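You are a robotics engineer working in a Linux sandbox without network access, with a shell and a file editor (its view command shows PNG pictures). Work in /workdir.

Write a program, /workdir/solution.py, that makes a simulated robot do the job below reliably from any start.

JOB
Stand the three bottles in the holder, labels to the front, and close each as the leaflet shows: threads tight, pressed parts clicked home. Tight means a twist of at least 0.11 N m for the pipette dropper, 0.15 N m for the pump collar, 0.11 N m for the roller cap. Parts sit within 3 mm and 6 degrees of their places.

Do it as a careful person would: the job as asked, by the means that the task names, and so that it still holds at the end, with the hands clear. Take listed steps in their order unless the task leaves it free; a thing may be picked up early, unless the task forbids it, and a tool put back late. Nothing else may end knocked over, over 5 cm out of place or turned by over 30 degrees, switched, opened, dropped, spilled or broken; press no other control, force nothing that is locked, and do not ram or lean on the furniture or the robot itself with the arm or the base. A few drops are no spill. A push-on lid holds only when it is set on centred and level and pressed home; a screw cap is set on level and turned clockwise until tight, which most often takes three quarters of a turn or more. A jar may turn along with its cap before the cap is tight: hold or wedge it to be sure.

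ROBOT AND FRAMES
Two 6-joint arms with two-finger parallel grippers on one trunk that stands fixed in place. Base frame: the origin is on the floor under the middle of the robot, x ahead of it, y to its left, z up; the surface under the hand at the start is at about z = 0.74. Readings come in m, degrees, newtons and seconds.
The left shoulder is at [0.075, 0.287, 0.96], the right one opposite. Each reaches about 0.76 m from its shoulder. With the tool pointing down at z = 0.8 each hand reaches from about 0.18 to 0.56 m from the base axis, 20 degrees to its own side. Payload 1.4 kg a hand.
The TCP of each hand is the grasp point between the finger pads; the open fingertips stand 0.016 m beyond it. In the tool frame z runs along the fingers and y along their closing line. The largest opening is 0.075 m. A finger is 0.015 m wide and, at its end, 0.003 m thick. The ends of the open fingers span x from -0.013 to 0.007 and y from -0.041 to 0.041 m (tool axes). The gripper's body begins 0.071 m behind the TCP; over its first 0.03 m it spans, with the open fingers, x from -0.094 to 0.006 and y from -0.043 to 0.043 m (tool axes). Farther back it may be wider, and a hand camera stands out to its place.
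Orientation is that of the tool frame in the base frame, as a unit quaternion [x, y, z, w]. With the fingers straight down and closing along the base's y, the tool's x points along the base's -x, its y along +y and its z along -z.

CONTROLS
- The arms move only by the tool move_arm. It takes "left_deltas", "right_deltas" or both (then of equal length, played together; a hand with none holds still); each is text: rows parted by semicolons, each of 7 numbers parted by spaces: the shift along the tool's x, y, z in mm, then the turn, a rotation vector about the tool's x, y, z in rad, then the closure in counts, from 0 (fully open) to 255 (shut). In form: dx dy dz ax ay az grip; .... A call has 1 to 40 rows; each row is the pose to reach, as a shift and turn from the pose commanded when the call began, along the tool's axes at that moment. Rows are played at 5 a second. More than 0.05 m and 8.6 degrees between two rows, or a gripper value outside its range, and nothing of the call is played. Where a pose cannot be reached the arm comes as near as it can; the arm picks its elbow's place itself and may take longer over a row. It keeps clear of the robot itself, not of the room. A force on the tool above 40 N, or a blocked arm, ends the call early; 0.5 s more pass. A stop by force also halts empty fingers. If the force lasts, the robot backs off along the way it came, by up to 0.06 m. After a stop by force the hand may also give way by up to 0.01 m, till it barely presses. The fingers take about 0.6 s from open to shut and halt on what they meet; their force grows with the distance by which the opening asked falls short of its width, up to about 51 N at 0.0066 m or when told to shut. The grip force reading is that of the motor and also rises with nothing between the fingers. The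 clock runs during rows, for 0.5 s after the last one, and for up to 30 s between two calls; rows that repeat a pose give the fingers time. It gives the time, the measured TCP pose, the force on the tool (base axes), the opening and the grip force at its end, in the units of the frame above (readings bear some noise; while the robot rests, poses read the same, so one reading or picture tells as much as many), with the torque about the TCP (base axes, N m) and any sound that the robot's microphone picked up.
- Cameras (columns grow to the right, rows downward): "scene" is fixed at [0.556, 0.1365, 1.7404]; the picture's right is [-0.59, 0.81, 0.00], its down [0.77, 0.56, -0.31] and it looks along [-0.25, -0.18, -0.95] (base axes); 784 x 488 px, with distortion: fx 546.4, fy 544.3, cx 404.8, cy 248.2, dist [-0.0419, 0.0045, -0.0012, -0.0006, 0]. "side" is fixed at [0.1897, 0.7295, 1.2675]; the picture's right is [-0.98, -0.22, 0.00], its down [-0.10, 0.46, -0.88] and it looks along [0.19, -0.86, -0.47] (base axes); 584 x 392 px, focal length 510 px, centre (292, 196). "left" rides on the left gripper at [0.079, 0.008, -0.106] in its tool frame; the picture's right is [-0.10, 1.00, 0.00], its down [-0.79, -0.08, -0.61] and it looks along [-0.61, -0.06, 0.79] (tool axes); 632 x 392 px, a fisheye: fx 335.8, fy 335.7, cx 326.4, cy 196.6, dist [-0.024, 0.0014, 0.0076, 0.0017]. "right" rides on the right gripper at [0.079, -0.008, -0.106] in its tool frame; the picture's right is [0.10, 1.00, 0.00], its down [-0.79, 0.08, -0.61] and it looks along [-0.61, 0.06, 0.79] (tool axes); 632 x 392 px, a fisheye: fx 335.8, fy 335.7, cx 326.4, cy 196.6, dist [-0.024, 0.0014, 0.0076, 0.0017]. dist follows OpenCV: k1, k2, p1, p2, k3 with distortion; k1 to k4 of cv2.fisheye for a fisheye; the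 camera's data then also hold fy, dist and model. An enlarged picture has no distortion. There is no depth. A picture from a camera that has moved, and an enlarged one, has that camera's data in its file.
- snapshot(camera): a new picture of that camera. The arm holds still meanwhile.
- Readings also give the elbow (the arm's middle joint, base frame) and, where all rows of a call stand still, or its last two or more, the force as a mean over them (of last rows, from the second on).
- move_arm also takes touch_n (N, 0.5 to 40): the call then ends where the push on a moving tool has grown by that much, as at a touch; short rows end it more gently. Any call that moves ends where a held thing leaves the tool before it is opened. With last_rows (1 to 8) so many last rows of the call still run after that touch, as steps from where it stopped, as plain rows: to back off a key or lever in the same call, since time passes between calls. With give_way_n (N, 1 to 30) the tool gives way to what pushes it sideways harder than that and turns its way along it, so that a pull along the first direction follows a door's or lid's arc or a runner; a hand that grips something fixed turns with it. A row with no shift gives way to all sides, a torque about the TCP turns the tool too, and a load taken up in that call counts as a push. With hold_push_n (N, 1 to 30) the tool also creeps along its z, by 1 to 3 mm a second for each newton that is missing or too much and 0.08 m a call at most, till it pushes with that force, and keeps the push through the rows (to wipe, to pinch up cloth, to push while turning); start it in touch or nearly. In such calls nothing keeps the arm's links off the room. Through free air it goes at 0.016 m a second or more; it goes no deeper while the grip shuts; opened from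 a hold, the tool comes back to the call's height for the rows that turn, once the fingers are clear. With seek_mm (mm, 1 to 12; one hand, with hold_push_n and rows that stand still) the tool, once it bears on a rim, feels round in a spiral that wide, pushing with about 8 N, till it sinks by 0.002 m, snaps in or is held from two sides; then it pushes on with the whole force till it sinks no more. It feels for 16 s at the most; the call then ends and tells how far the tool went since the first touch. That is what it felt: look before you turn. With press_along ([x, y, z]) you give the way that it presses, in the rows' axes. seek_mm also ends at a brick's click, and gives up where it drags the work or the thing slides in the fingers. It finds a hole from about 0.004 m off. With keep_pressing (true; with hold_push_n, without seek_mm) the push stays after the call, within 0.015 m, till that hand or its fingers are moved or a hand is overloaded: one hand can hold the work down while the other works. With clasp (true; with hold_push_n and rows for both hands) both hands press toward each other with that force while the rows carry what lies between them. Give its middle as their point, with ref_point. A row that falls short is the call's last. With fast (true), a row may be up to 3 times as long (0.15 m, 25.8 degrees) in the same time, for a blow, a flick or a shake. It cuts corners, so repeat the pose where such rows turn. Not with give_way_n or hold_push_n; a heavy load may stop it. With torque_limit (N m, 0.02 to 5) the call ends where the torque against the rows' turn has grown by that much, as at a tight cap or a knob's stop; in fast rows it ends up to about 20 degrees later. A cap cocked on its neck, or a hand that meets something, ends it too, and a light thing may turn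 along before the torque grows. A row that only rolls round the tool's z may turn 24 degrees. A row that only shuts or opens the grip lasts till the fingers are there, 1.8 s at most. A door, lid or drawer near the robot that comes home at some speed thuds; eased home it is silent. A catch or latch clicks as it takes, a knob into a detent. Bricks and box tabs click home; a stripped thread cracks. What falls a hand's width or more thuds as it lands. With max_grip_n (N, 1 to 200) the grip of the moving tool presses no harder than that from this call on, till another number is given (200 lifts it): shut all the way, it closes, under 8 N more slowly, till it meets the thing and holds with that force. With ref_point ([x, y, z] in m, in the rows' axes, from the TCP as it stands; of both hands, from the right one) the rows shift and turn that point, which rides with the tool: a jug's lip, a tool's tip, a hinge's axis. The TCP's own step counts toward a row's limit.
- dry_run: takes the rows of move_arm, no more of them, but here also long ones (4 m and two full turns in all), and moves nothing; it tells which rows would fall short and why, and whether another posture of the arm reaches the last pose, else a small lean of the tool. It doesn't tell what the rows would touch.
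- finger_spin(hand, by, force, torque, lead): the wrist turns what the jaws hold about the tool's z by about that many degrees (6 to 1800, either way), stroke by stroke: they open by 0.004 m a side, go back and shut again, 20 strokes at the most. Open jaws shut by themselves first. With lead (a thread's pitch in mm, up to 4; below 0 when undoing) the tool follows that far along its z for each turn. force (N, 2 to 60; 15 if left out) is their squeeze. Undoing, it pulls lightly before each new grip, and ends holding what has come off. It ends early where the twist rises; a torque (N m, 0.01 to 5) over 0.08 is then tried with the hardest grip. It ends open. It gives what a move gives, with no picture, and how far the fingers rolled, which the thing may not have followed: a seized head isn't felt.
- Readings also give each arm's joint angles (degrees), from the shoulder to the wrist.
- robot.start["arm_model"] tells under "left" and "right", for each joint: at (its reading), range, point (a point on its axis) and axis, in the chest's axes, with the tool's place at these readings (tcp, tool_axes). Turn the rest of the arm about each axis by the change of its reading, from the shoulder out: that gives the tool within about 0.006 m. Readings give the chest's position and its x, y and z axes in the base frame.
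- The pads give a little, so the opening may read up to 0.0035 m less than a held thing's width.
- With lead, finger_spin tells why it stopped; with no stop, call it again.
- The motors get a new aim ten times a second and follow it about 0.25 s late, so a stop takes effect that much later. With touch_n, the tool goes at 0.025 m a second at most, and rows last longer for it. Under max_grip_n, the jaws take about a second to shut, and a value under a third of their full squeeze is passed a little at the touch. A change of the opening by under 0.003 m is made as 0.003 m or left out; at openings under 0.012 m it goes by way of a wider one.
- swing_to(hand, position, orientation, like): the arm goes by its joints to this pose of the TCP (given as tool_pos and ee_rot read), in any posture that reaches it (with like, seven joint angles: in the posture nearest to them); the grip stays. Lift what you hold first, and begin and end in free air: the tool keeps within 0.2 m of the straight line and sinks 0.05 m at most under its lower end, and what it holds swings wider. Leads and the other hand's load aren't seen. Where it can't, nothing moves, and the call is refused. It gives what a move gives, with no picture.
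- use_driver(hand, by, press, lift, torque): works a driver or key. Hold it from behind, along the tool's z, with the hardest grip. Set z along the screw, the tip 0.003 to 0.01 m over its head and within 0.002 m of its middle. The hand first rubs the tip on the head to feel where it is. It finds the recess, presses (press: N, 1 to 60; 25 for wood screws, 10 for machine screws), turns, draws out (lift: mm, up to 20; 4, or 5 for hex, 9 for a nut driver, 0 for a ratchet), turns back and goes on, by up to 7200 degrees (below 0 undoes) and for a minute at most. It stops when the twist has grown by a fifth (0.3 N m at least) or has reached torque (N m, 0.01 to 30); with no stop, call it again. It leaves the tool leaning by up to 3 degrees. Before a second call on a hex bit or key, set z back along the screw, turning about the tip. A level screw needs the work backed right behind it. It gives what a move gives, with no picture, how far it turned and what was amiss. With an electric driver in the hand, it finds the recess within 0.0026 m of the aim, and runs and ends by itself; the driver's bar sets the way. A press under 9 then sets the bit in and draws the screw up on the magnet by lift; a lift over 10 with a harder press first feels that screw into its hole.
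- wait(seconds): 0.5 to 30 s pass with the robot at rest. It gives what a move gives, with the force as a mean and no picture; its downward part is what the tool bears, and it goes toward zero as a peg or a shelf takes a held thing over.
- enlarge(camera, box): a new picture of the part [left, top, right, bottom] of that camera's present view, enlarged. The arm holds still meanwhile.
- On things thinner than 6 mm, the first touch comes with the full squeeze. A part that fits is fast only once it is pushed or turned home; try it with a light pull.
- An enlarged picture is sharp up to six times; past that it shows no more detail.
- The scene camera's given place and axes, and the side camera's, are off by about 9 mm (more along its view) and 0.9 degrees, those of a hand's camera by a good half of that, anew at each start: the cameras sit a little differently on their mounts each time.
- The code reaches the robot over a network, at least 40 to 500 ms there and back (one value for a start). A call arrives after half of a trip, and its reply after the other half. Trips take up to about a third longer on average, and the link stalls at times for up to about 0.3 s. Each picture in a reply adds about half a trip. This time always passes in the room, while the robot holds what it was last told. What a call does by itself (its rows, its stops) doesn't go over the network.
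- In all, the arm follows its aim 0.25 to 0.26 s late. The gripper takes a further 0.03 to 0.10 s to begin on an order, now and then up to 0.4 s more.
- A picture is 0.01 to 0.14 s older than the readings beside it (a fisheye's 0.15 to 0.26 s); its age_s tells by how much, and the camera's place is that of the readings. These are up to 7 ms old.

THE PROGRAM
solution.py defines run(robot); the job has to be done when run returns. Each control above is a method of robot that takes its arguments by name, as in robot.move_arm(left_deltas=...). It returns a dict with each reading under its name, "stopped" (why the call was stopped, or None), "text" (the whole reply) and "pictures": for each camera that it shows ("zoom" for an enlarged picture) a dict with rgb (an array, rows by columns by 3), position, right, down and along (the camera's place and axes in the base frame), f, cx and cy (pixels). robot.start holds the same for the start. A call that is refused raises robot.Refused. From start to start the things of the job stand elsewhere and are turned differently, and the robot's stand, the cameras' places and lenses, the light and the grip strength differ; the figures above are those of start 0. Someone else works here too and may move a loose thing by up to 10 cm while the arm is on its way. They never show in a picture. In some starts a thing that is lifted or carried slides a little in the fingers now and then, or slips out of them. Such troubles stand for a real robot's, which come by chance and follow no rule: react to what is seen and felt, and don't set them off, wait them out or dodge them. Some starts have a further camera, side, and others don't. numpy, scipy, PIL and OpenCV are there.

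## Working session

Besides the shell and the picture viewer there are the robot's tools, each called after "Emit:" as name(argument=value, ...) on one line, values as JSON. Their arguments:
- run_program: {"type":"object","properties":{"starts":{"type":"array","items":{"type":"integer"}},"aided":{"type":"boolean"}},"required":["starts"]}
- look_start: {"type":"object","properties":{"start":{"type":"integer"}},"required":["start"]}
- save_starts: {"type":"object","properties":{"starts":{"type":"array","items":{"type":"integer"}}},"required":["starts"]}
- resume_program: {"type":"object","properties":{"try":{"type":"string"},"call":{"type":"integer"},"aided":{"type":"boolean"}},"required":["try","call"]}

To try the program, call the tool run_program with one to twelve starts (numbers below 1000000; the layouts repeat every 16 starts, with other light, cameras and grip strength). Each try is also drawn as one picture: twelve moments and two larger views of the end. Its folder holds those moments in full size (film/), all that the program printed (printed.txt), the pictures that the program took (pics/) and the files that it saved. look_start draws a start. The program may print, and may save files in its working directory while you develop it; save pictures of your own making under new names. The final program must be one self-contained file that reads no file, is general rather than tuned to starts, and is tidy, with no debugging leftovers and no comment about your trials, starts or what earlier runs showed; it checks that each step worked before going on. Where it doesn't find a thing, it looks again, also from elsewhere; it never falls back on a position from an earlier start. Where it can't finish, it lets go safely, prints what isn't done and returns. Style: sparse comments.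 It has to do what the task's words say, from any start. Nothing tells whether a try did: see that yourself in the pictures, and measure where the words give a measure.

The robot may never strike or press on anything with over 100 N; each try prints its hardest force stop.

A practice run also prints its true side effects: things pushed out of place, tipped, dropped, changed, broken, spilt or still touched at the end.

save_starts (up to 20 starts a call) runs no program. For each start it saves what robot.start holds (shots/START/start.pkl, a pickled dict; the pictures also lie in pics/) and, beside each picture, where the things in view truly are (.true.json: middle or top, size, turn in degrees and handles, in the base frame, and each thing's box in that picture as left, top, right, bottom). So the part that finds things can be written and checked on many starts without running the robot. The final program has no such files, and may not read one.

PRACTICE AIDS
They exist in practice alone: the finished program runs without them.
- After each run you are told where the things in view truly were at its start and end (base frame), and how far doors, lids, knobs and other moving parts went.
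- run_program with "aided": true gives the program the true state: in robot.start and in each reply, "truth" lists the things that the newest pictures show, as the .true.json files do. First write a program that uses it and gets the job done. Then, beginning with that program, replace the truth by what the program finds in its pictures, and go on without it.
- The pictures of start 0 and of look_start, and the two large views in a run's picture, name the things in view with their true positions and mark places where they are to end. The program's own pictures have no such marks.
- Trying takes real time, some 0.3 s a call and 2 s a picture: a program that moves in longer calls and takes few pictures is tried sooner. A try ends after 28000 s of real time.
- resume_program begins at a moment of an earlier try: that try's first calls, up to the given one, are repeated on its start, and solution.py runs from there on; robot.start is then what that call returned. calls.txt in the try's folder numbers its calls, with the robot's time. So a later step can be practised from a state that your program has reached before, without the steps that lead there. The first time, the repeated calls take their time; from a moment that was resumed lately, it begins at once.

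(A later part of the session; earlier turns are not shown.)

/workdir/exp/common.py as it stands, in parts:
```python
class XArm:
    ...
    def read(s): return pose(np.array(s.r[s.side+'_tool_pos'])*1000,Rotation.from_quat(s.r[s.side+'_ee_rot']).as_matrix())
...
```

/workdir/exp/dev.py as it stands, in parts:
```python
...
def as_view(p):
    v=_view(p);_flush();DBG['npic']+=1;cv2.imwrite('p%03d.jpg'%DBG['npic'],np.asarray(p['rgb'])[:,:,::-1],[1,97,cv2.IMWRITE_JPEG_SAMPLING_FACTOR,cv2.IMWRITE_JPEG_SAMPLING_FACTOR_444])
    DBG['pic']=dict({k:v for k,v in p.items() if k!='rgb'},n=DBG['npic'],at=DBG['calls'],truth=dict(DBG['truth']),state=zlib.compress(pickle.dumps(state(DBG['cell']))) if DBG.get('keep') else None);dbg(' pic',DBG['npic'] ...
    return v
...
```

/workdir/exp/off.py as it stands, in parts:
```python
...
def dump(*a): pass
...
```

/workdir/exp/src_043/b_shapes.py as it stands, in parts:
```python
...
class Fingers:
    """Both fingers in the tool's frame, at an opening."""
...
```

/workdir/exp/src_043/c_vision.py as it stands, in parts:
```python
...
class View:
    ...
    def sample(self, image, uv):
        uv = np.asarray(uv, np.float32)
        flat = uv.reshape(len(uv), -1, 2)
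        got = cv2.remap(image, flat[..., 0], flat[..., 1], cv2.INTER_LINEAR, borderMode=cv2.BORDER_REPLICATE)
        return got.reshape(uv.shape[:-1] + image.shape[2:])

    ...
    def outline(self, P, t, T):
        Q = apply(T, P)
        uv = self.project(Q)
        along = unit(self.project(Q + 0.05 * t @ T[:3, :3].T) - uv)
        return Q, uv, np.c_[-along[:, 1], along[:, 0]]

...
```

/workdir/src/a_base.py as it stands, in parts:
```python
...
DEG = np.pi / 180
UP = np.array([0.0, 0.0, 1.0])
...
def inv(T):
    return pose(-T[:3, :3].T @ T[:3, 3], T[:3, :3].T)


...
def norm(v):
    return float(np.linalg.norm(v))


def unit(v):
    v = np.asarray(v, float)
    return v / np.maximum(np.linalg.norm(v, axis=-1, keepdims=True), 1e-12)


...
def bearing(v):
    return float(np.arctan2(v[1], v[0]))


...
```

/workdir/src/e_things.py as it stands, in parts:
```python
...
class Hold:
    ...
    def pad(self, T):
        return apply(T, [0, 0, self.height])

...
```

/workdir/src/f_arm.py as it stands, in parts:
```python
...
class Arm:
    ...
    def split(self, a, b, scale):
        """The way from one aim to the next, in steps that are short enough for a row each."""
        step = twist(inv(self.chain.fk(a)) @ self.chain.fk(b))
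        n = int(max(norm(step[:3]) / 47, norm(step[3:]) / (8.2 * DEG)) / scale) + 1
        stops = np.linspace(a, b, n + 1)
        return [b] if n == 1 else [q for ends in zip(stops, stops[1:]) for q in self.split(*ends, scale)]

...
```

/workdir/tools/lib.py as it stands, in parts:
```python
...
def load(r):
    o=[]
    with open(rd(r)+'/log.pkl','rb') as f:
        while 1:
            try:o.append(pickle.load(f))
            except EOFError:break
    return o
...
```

```bash
cd /workdir && cat src/c_vision.py | grep -v "#D$"; sed -n '/^class Sighting/,$p' src/d_belief.py
```

```text
# ---------------------------------------------------------------- seeing

RAY_STEPS = np.cumsum(0.4 * 1.075 ** np.arange(48))


class Fit:
    """A pose in the camera's frame, what the picture tells of it, and the share of its edges that were found,
    in all and on its weakest side."""

    def __init__(self, T, info, hits, outward):
        self.T, self.info, self.count = T, info, len(hits)
        self.support = float(hits.sum() / max(self.count, 1))
        sides = np.arange(8) * np.pi / 4
        weights = np.maximum(outward @ [np.cos(sides), np.sin(sides)], 0) ** 6
        shares = (hits @ weights + 0.3) / (weights.sum(0) + 1)
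        self.weakest = float(shares[weights.sum(0) > 2].min(initial=self.support))


class View:
    """An undistorted picture. Poses that its methods take are in the camera's frame."""

    def __init__(self, rgb, f, centre):
        self.rgb, self.f, self.centre = np.asarray(rgb, np.float32), f, centre
        self.size = np.array(self.rgb.shape[1::-1])
        self.maps, self.anchored = {}, False
        self.soft = cv2.GaussianBlur(self.rgb, (0, 0), 1.0)
        self.gx = cv2.Sobel(self.soft, cv2.CV_32F, 1, 0, scale=0.125)
        self.gy = cv2.Sobel(self.soft, cv2.CV_32F, 0, 1, scale=0.125)
        self.slope = np.sqrt((self.gx ** 2 + self.gy ** 2).sum(2))
        self.grain = max(0.35, float(np.percentile(self.slope[::4, ::4], 40)))

    def reduced(self, k):
        """The picture k times smaller, in which only strong edges count."""
        if k > 1 and -k not in self.maps:
            w, h = self.size // k
            rgb = self.rgb[:h * k, :w * k].reshape(h, k, w, k, 3).mean((1, 3))
            small = View(rgb, self.f / k, (self.centre + 0.5) / k - 0.5)
            small.grain = max(small.grain, 0.005 * float(np.percentile(rgb, 80)))
            self.maps[-k] = small
        return self.maps.get(-k, self)

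    def project(self, P):
        return P[..., :2] / np.maximum(P[..., 2:], 1.0) * self.f + self.centre

    def on_level(self, camera, uv, z):
        d = np.c_[(uv - self.centre) / self.f, np.ones(len(uv))] @ camera[:3, :3].T
        return camera[:3, 3] + d * (z - camera[2, 3]) / np.minimum(d[:, 2:], -1e-6)

    def shows(self, uv, border=4):
        return ((uv > border) & (uv < self.size - 1 - border)).all(-1)

    def sample(self, image, uv):
        uv = np.asarray(uv, np.float32)
        flat = uv.reshape(len(uv), -1, 2)
        got = cv2.remap(image, flat[..., 0], flat[..., 1], cv2.INTER_LINEAR, borderMode=cv2.BORDER_REPLICATE)
        return got.reshape(uv.shape[:-1] + image.shape[2:])

    def hidden(self, P, blockers):
        hit, rays = np.zeros(len(P), bool), unit(P)
        for solid, T in blockers:
            middle, radius = bounds(solid)
            ahead = ((P - apply(T, middle)) * rays).sum(1)
            near = (np.linalg.norm(np.cross(rays, apply(T, middle)), axis=1) < radius) & (ahead > -radius) & ~hit
            if near.any():
                ahead = ahead[near, None]
                steps = np.where(ahead > radius, ahead + np.linspace(-radius, radius, len(RAY_STEPS)), RAY_STEPS)
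                hit[near] = solid.inside(apply(inv(T), P[near, None] - rays[near, None] * steps[..., None])).any(1)
        return hit

    def visible_edges(self, solid, T, blockers=(), gap=5.0, whole=False):
        P, t = solid.edges(inv(T)[:3, 3], gap * norm(T[:3, 3]) / self.f)
        Q = apply(T, P)
        keep = (self.shows(self.project(Q)) | whole) & (Q[:, 2] > 20)
        keep &= np.linalg.norm(np.cross(unit(Q), t @ T[:3, :3].T), axis=1) > 0.25
        keep[keep] = ~self.hidden(Q[keep], [(solid, T), *blockers])
        return P[keep], t[keep]

    def outline(self, P, t, T):
        Q = apply(T, P)
        uv = self.project(Q)
        along = unit(self.project(Q + 0.05 * t @ T[:3, :3].T) - uv)
        return Q, uv, np.c_[-along[:, 1], along[:, 0]]

    def nearest_edges(self, uv, n, reach):
        """Along each normal: the offset of the likeliest edge, and how clear that edge is."""
        s = np.arange(-reach - 1, reach + 1.01, 0.5)
        at = uv[:, None] + s[:, None] * n[:, None]
        side = np.c_[n[:, 1], -n[:, 0]][:, None]
        gx = sum(self.sample(self.gx, at + k * side) for k in (-1.5, 0, 1.5)) / 3
        gy = sum(self.sample(self.gy, at + k * side) for k in (-1.5, 0, 1.5)) / 3
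        nx, ny = n[:, 0, None, None], n[:, 1, None, None]
        across = np.linalg.norm(gx * nx + gy * ny, axis=2)
        askew = np.linalg.norm(gy * nx - gx * ny, axis=2)
        a, b, c = across[:, :-4], across[:, 2:-2], across[:, 4:]
        peak = (b >= across[:, 1:-3]) & (b > across[:, 3:-1]) & (askew[:, 2:-2] < 0.5 * b)
        clear = np.where(peak, b ** 2 / (b ** 2 + (3 * self.grain) ** 2), 0)
        best = (clear * b ** 0.25 * np.exp(-0.7 * (s[2:-2] / reach) ** 2)).argmax(1)
        rows = np.arange(len(uv))
        a, b, c = a[rows, best], b[rows, best], c[rows, best]
        shift = np.clip(0.5 * (c - a) / np.maximum(2 * b - a - c, 1e-6), -0.6, 0.6)
        return s[2:-2][best] + shift, clear[rows, best]

    def refine(self, solid, T, prior, mean=None, blockers=(), reach=6.0, gap=4.0):
        """Moves the solid until its edges lie on those of the picture."""
        mean = T if mean is None else mean
        for k, r in enumerate(np.r_[np.geomspace(reach, 2.0, 6), 2.0]):
            if k % 3 == 0:
                P, t = self.visible_edges(solid, T, blockers, gap)
            if len(P) < 8:
                return Fit(T, np.zeros((6, 6)), np.zeros(0), np.zeros((0, 2)))
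            Q, uv, n = self.outline(P, t, T)
            off, clear = self.nearest_edges(uv, n, r)
            g = np.c_[n, -(n * Q[:, :2]).sum(1) / Q[:, 2]] * self.f / Q[:, 2:] @ T[:3, :3]
            J = np.c_[g, np.cross(P, g)]
            pull, x = twist(inv(T) @ mean), np.zeros(6)
            for scale in (r / 2, r / 3, r / 4):
                w = clear / (1 + ((off - J @ x) / scale) ** 2) ** 2 * min(1.0, 40 / len(P)) / (0.15 * r) ** 2
                info = J.T @ (w[:, None] * J)
                x = np.linalg.solve(info + prior, J.T @ (w * off) + prior @ pull)
            T = T @ from_twist(x)
        outward = n * np.sign(((uv - uv.mean(0)) * n).sum(1))[:, None]
        near = np.clip(0.2 * self.f / Q[:, 2], 0.8, 1.3)
        return Fit(T, info, clear * np.exp(-0.5 * ((off - J @ x) / near) ** 2), outward)

    def edge_maps(self, slack):
        """For each of twelve directions: how clear an edge lies within slack pixels."""
        if slack not in self.maps:
            xx, xy, yy = (self.gx ** 2).sum(2), (self.gx * self.gy).sum(2), (self.gy ** 2).sum(2)
            total = xx + yy + 1e-6
            clear = total / (total + (4 * self.grain) ** 2 + 0.5 * cv2.GaussianBlur(total, (0, 0), 2.5))
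            disc = cv2.getStructuringElement(cv2.MORPH_ELLIPSE, (2 * slack + 1,) * 2)
            maps = []
            for a in np.arange(12) * np.pi / 12:
                c, s = np.float32(np.cos(a)), np.float32(np.sin(a))
                share = np.square(np.square(np.square((xx * c * c + 2 * xy * c * s + yy * s * s) / total)))
                m = cv2.GaussianBlur(cv2.dilate(clear * share, disc), (0, 0), 0.5 * slack + 0.3)
                m[[0, -1]] = m[:, [0, -1]] = 0.15
                maps.append(m)
            self.maps[slack] = np.array(maps)
        return self.maps[slack]

    def match(self, solid, T, shifts, slack, blockers=(), most=120, whole=False):
        """How well the solid's edges agree with the picture for each of many shifts of it."""
        P, t = self.visible_edges(solid, T, blockers, max(4.0, 4 * bounds(solid)[1] * self.f / norm(T[:3, 3]) / most), whole)
        if len(P) < 8:
            return np.zeros(len(shifts))
        some = np.unique(np.linspace(0, len(P) - 1, most).astype(int))
        Q, _, n = self.outline(P[some], t[some], T)
        which = np.round(np.arctan2(n[:, 1], n[:, 0]) * 12 / np.pi).astype(int) % 12
        uv = np.clip(self.project(Q + shifts[:, None]) + 0.5, 0, self.size - 1).astype(int)
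        return self.edge_maps(slack)[which, uv[..., 1], uv[..., 0]].mean(1)

    def search(self, solid, T, cov, blockers=(), tries=3):
        """Fits the solid at the places that match best among those that the covariance allows."""
        middle, radius = bounds(solid)
        centre = apply(T, middle)
        ray, pixel = unit(centre), centre[2] / self.f
        side = unit(np.cross([0, 1, 0], ray))
        axes = np.array([side, np.cross(ray, side), ray])
        A = axes @ T[:3, :3] @ adjoint(pose(-middle))[:3]
        S = A @ cov @ A.T
        slope = np.linalg.solve(S[:2, :2], S[:2, 2])
        within = 3.5 * np.sqrt(np.diag(S)[:2]) + 2.0
        slack = int(np.clip(round(within.max() / pixel / 25), 1, 4))
        step = max(1.5 * slack * pixel, within.max() / 30)
        deep = step * norm(centre) / radius
        grid = np.stack(np.meshgrid(*(np.arange(-int(w / s), int(w / s) + 1) * s for w, s in (
            (within[0], step), (within[1], step), (3 * np.sqrt(S[2, 2] - slope @ S[:2, 2]), deep)))), -1)
        grid[..., 2] += grid[..., :2] @ slope
        shifts = grid.reshape(-1, 3) @ axes
        values, ways = np.linalg.eigh(cov[3:, 3:] * ([[1, 1, 0], [1, 1, 0], [0, 0, 0]] if isinstance(solid, Lathe) else 1))
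        turns = [np.zeros(3)]
        for sigma, way in zip(np.sqrt(values[1:]), ways.T[1:]):
            n = min(2, int(sigma * radius / pixel / (3 + 2 * slack) + 0.5 * (radius > 60)))
            turns = [v + way * k * 2 * sigma / (n + 0.5) for v in turns for k in range(-n, n + 1)]
        starts = [T @ turned(np.eye(4), v, middle) for v in turns]
        score = np.array([self.match(solid, start, shifts, slack, blockers).reshape(grid.shape[:3]) for start in starts])
        tops = np.flatnonzero((score == ndimage.maximum_filter(score, (1, 3, 3, 3))) & (score >= 0.85 * score.max()))
        tops = tops[np.argsort(-score.ravel()[tops])[:tries]]
        prior = np.linalg.inv(2 * cov)
        fits = [self.refine(solid, shifted(starts[i // len(shifts)], shifts[i % len(shifts)]), prior, T, blockers, 4.0 + slack)
                for i in tops]
        return max(fits, key=lambda fit: fit.support)


def as_view(picture):
    return View(picture["rgb"], float(picture["f"]), np.array([picture["cx"], picture["cy"]]) - 0.5)


def camera_pose(picture):
    axes = np.array([picture["right"], picture["down"], picture["along"]], float).T
    return pose(np.array(picture["position"], float) * 1000, Rotation.from_matrix(axes).as_matrix())
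class Sighting:
    """What a picture shows of a solid where its frame is thought to be. Slips are frames that may have moved
    unseen, each with a covariance."""

    def __init__(self, view, camera, frame, solid, blockers=(), slips=()):
        self.frame, self.slips, self.support, self.surprise = frame, slips, 0.0, 0.0
        T, H, _ = frame.belief.relative(camera, frame)
        H[:3, frame.size.at] += inv(T)[:3, 3:]
        T[:3, 3] /= 1 + frame.size.share
        cov = H @ frame.belief.cov @ H.T + doubt(0.1, 0.1, 0.1, 0.1)
        cov += sum(H[:, slipped.at] @ slip @ H[:, slipped.at].T for slipped, slip in slips)
        middle, radius = bounds(solid)
        centre = apply(T, middle)
        if centre[2] < 30 or not (view.shows(view.project(centre), -radius * view.f / centre[2] / 2)
                                  or view.shows(view.project(apply(T, solid.hull()))).mean() > 0.5):
            return
        self.fit = fit = view.search(solid, T, cov, blockers)
        ray, pixel = unit(centre) @ T[:3, :3], centre[2] / view.f
        floor = doubt(0.2 * pixel, 0.2 * pixel, *[np.hypot(0.25 * pixel / radius / DEG, 0.08)] * 2)
        floor[:3, :3] += np.outer(ray, ray) * (norm(centre) * (0.25 * pixel / radius + 0.0008)) ** 2
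        A, prior = adjoint(pose(middle)), np.linalg.inv(cov)
        soften = np.linalg.inv(np.eye(6) + fit.info @ A @ floor @ A.T)
        info, pull = soften @ fit.info, soften @ (fit.info + prior / 2) @ twist(inv(T) @ fit.T)
        step = np.linalg.solve(prior + info, pull)
        self.surprise, self.lesson = np.sqrt(step @ prior @ step), (H, info, pull)
        if fit.count >= (45 if slips else 15) and self.surprise < 7 and (norm(step[:3]) < 13 or fit.weakest > 0.2):
            self.support = fit.support
        self.note = ('  fit', getattr(frame, 'name', 'fingers'), 'SLIP' * bool(slips), 'sup %.2f weak %.2f n %d surprise %.1f' % (fit.support, fit.weakest, fit.count, self.surprise), np.r_[step[:3], step[3:] / DEG], 'size %.1f%%' % (100 * frame.size.share))  #D
        self.drawn = [solid, fit.T, False, blockers]; DBG['draw'].append(self.drawn)  #D

    def beats(self, other, least):
        """A fit counts for less if it is of less of the outline, or is less likely than another that would do."""
        share = min(1.0, self.fit.count / other.fit.count / 0.85) if self.support and other.support else 1.0
        margin = 0.06 + 0.02 * (self.surprise ** 2 - other.surprise ** 2) * (other.support >= least)
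        return self.support * share > other.support + max(margin, -0.02)

    def learn(self):
        self.drawn[2] = True; dbg(*self.note)  #D
        for slipped, slip in self.slips:
            slipped.loosen(slip)
        self.frame.belief.update(*self.lesson)
```

```bash
cd /workdir && cat exp/off.py; sed -n '/^class Union/,$p' src/b_shapes.py; cat > exp/covercal.py <<'E'
exec(open('/workdir/exp/off.py').read())
import pickle
out_=[]
for d in sorted(glob.glob('/workdir/runs/05[02]_start*')+glob.glob('/workdir/runs/04[01]_start*')):
    r='%d.%s'%(int(d.split('/')[-1][:3]),d.split('start')[1]);L=load(r)
    for p in [x for k,c,x in L if k=='pic']:
        f=[f for f in p['fits'] if f[0]=='cover' and f[2]]
        if f and p['f']>600: out_.append(dict(run=r,n=p['n'],at=p['at'],f=p['f'],cx=p['cx'],cy=p['cy'],T=f[-1][1],bl=f[-1][3],file='%s/p%03d.jpg'%(d,p['n']),truth=p['truth'].get('cover')))
pickle.dump(out_,open('/workdir/v/covers.pkl','wb'));print(len(out_))
E
python3 exp/covercal.py
```

```text
import sys; sys.path.insert(0,'/workdir')
from tools.lib import *
import os,json,time
SRC=sorted(glob.glob('/workdir/src/*.py'))
for f in SRC: exec(compile(open(f).read(),f,'exec'),globals())
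exec(open('/workdir/exp/dev.py').read().split("def MARK")[0])
out=[]
def dbg(*a): out.append(' '.join('%.2f'%x if isinstance(x,(float,np.floating)) else str(x) for x in a))
def dump(*a): pass
def MARK(*a): pass
RUNS=['16','17.0','17.3','17.20','17.5','17.23','17.8','17.28','17.9','17.26']
def start_of(r):
    s=[x for k,c,x in load(r) if k=='start'][0]
    for p in s['pictures'].values(): p['rgb']=np.zeros((392,632,3),np.uint8)
    return s
def cell_at(r,p):
    class R: start=start_of(r)
    c=Cell(R);restore(c,pickle.loads(zlib.decompress(p['state'])));return c
def view_of(p,arm):
    return as_view(dict(p,rgb=p['rgb']))
class Union:
    """Solids, each at a pose of its own if one is given, less some box-shaped hollows."""

    def __init__(self, *members, hollows=()):
        self.members = [m if isinstance(m, tuple) else (m, np.eye(4)) for m in members]
        self.hollows = hollows

    def inside(self, P):
        hit = np.zeros(P.shape[:-1], bool)
        for solid, T in self.members:
            hit |= solid.inside(apply(inv(T), P))
        for hollow in self.hollows:
            hit &= hollow.depth(P) < -0.1
        return hit

    def edges(self, eye, step):
        out = [hollow.edges(eye, step) for hollow in self.hollows]
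        for solid, T in self.members:
            P, t = solid.edges(apply(inv(T), eye), step)
            out.append((apply(T, P), t @ T[:3, :3].T))
        return stacked(out)

    def hull(self):
        return np.vstack([apply(T, solid.hull()) for solid, T in self.members])

    def skin(self):
        return np.vstack([apply(T, solid.skin()) for solid, T in self.members])


class Fingers:
    """Both fingers in the tool's frame, at an opening."""

    # Corners of one finger, with y counted from its tip's inner face.
    OUTER = np.array([[6.12, 3.11, 14.28], [6.12, 7.82, -12.04], [6.12, 24.03, -51.0]])
    BACK = np.array([[-13.46, -0.1, 6.12], [-47.12, 1.96, -30.6]])
    TIP = np.array([[6.12, 0.0, 15.81], [6.12, 2.55, 15.81]])

    def __init__(self, width, margin=0.0):
        self.margin = margin
        self.width = 1.02 * width

    def inside(self, P):
        x, y, z = P[..., 0], np.abs(P[..., 1]) - self.width / 2, P[..., 2]
        outer = np.interp(z, self.OUTER[::-1, 2], self.OUTER[::-1, 1])
        inner = np.interp(z, self.BACK[::-1, 2], self.BACK[::-1, 1])
        back = np.interp(z, [-55, -30, 16], [-94, -48, -6])
        m = self.margin - 0.3
        finger = (y > inner - min(m, 0.1)) & (y < outer + m) & (x > back - 1.4 * m) & (z < self.TIP[0, 2] + m)
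        body = (z < -60 + m) & (x > -94 - m) & (np.abs(P[..., 1]) < np.maximum(43, self.width / 2 + 22) + m)
        return (finger | body) & (x < self.OUTER[0, 0] + m)

    def edges(self, eye, step):
        lines = [self.OUTER[:2], self.OUTER[1:], self.BACK, self.TIP]
        gap = np.array([0, self.width / 2, 0])
        return stacked(line_points((a + gap) * [1, s, 1], (b + gap) * [1, s, 1], step * share, trim)
                       for (a, b), share, trim in zip(lines, (1, 1.5, 2, 0.15), (2, 3, 2, 0.7)) for s in (-1, 1))

    def hull(self):
        return Box([-46, -self.width / 2 - 24, -50], [6, self.width / 2 + 24, 16]).hull()
725
```

```bash
cd /workdir && cat > exp/covercal2.py <<'E'
exec(open('/workdir/exp/off.py').read())
C=pickle.load(open('/workdir/v/covers.pkl','rb'))[::3]
rs=np.arange(11,18.1,0.25);zs=np.r_[np.arange(-2,5,0.25),np.arange(41,50,0.25)]
acc={};sil={}
for p in C:
    v=as_view(dict(p,rgb=cv2.imread(p['file'])[:,:,::-1].copy()));T=p['T'];eye=inv(T)[:3,3]
    el=np.arcsin(unit(eye-[0,0,47])[2])/DEG;b=0 if el<22 else 1 if el<45 else 2
    bl=[(Fingers(x[0][1],x[0][2]),x[1]) for x in p['bl'] if x[0][0]=='F']
    def strength(P,t):
        Q,uv,n=v.outline(P,t,T);g=np.linalg.norm(v.sample(v.gx,uv)*n[:,:1]+v.sample(v.gy,uv)*n[:,1:],axis=1)
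        return g**2/(g**2+(3*v.grain)**2)
    for half in(0,1):
        a=bearing(eye)+np.pi*half+np.linspace(-1.2,1.2,13)
        R,Z,A=np.meshgrid(rs,zs,a,indexing='ij');P=np.c_[(R*np.cos(A)).ravel(),(R*np.sin(A)).ravel(),Z.ravel()];t=np.c_[-np.sin(A).ravel(),np.cos(A).ravel(),0*A.ravel()]
        s=np.concatenate([strength(P[i:i+20000],t[i:i+20000]) for i in range(0,len(P),20000)]).reshape(R.shape).mean(2)
        acc.setdefault((b,half),[]).append(s)
    o=[]
    for r in rs:
        aa=bearing(eye)+np.arccos(r/norm(eye[:2]))*np.array([-1,1]);P=np.array([[r*np.cos(x),r*np.sin(x),z] for x in aa for z in np.linspace(4,22,8)])
        o.append(strength(P,np.tile(UP,(len(P),1))).mean())
    sil.setdefault(b,[]).append(o)
rows=[]
for half in(0,1):
    rows.append(np.hstack([np.pad(cv2.resize(cv2.applyColorMap((np.mean(acc[b,half],0).T[::-1]*300).clip(0,255).astype(np.uint8),cv2.COLORMAP_TURBO),None,fx=8,fy=8,interpolation=0),((4,4),(4,4),(0,0))) for b in range(3)]))
cv2.imwrite('/workdir/v/a.jpg',np.hstack(rows))
np.set_printoptions(precision=2,suppress=True,linewidth=220)
print([len(sil[b]) for b in range(3)]);print(rs)
for b in range(3): print(np.mean(sil[b],0))
for (b,half),s in sorted(acc.items()):
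    s=np.mean(s,0);m=(s==ndimage.maximum_filter(s,(9,5)))&(s>0.3)
    print(b,half,[(float(rs[i]),float(zs[j]),round(float(s[i,j]),2)) for i,j in np.argwhere(m)])
E
python3 exp/covercal2.py
```

```text
[89, 122, 31]
[11.   11.25 11.5  11.75 12.   12.25 12.5  12.75 13.   13.25 13.5  13.75 14.   14.25 14.5  14.75 15.   15.25 15.5  15.75 16.   16.25 16.5  16.75 17.   17.25 17.5  17.75 18.  ]
[0.21 0.2  0.22 0.25 0.25 0.28 0.3  0.32 0.41 0.48 0.52 0.52 0.66 0.64 0.49 0.49 0.5  0.5  0.56 0.63 0.69 0.68 0.81 0.81 0.7  0.44 0.35 0.29 0.24]
[0.22 0.25 0.27 0.28 0.32 0.38 0.44 0.5  0.55 0.62 0.67 0.55 0.72 0.66 0.45 0.54 0.6  0.65 0.7  0.74 0.76 0.68 0.88 0.91 0.71 0.34 0.2  0.17 0.16]
[0.3  0.32 0.34 0.35 0.38 0.41 0.44 0.48 0.5  0.53 0.55 0.49 0.62 0.57 0.53 0.52 0.5  0.49 0.49 0.57 0.62 0.8  0.95 0.93 0.74 0.45 0.25 0.2  0.21]
0 0 [(11.0, 49.5, 0.34), (13.5, 49.75, 0.35), (14.0, 1.0, 0.64), (15.75, 48.0, 0.49), (16.75, 0.0, 0.78), (16.75, 45.0, 0.57), (16.75, 47.0, 0.82)]
0 1 [(12.25, 45.75, 0.37), (13.25, 1.75, 0.39), (16.0, 0.0, 0.43), (16.5, 47.0, 0.66), (18.0, -1.5, 0.39), (18.0, 43.75, 0.47), (18.0, 49.5, 0.39)]
1 0 [(14.25, 1.25, 0.76), (15.75, 48.0, 0.54), (16.75, 0.0, 0.8), (16.75, 45.0, 0.83), (16.75, 47.0, 0.87), (17.0, 42.75, 0.34), (17.25, 4.5, 0.57)]
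1 1 [(14.75, 0.0, 0.5), (16.25, 47.25, 0.85), (17.75, 44.0, 0.6)]
2 0 [(13.75, 0.0, 0.53), (14.0, 1.0, 0.52), (14.25, 1.75, 0.51), (16.0, 44.25, 0.63), (16.5, 46.5, 0.8), (16.75, 0.5, 0.75)]
2 1 [(13.5, 47.5, 0.33), (13.5, 49.75, 0.31), (14.25, 1.25, 0.43), (14.75, 44.25, 0.36), (16.0, 4.0, 0.32), (16.5, 47.25, 0.81), (16.75, 2.25, 0.33), (17.75, 44.0, 0.66), (18.0, -1.5, 0.32)]
```

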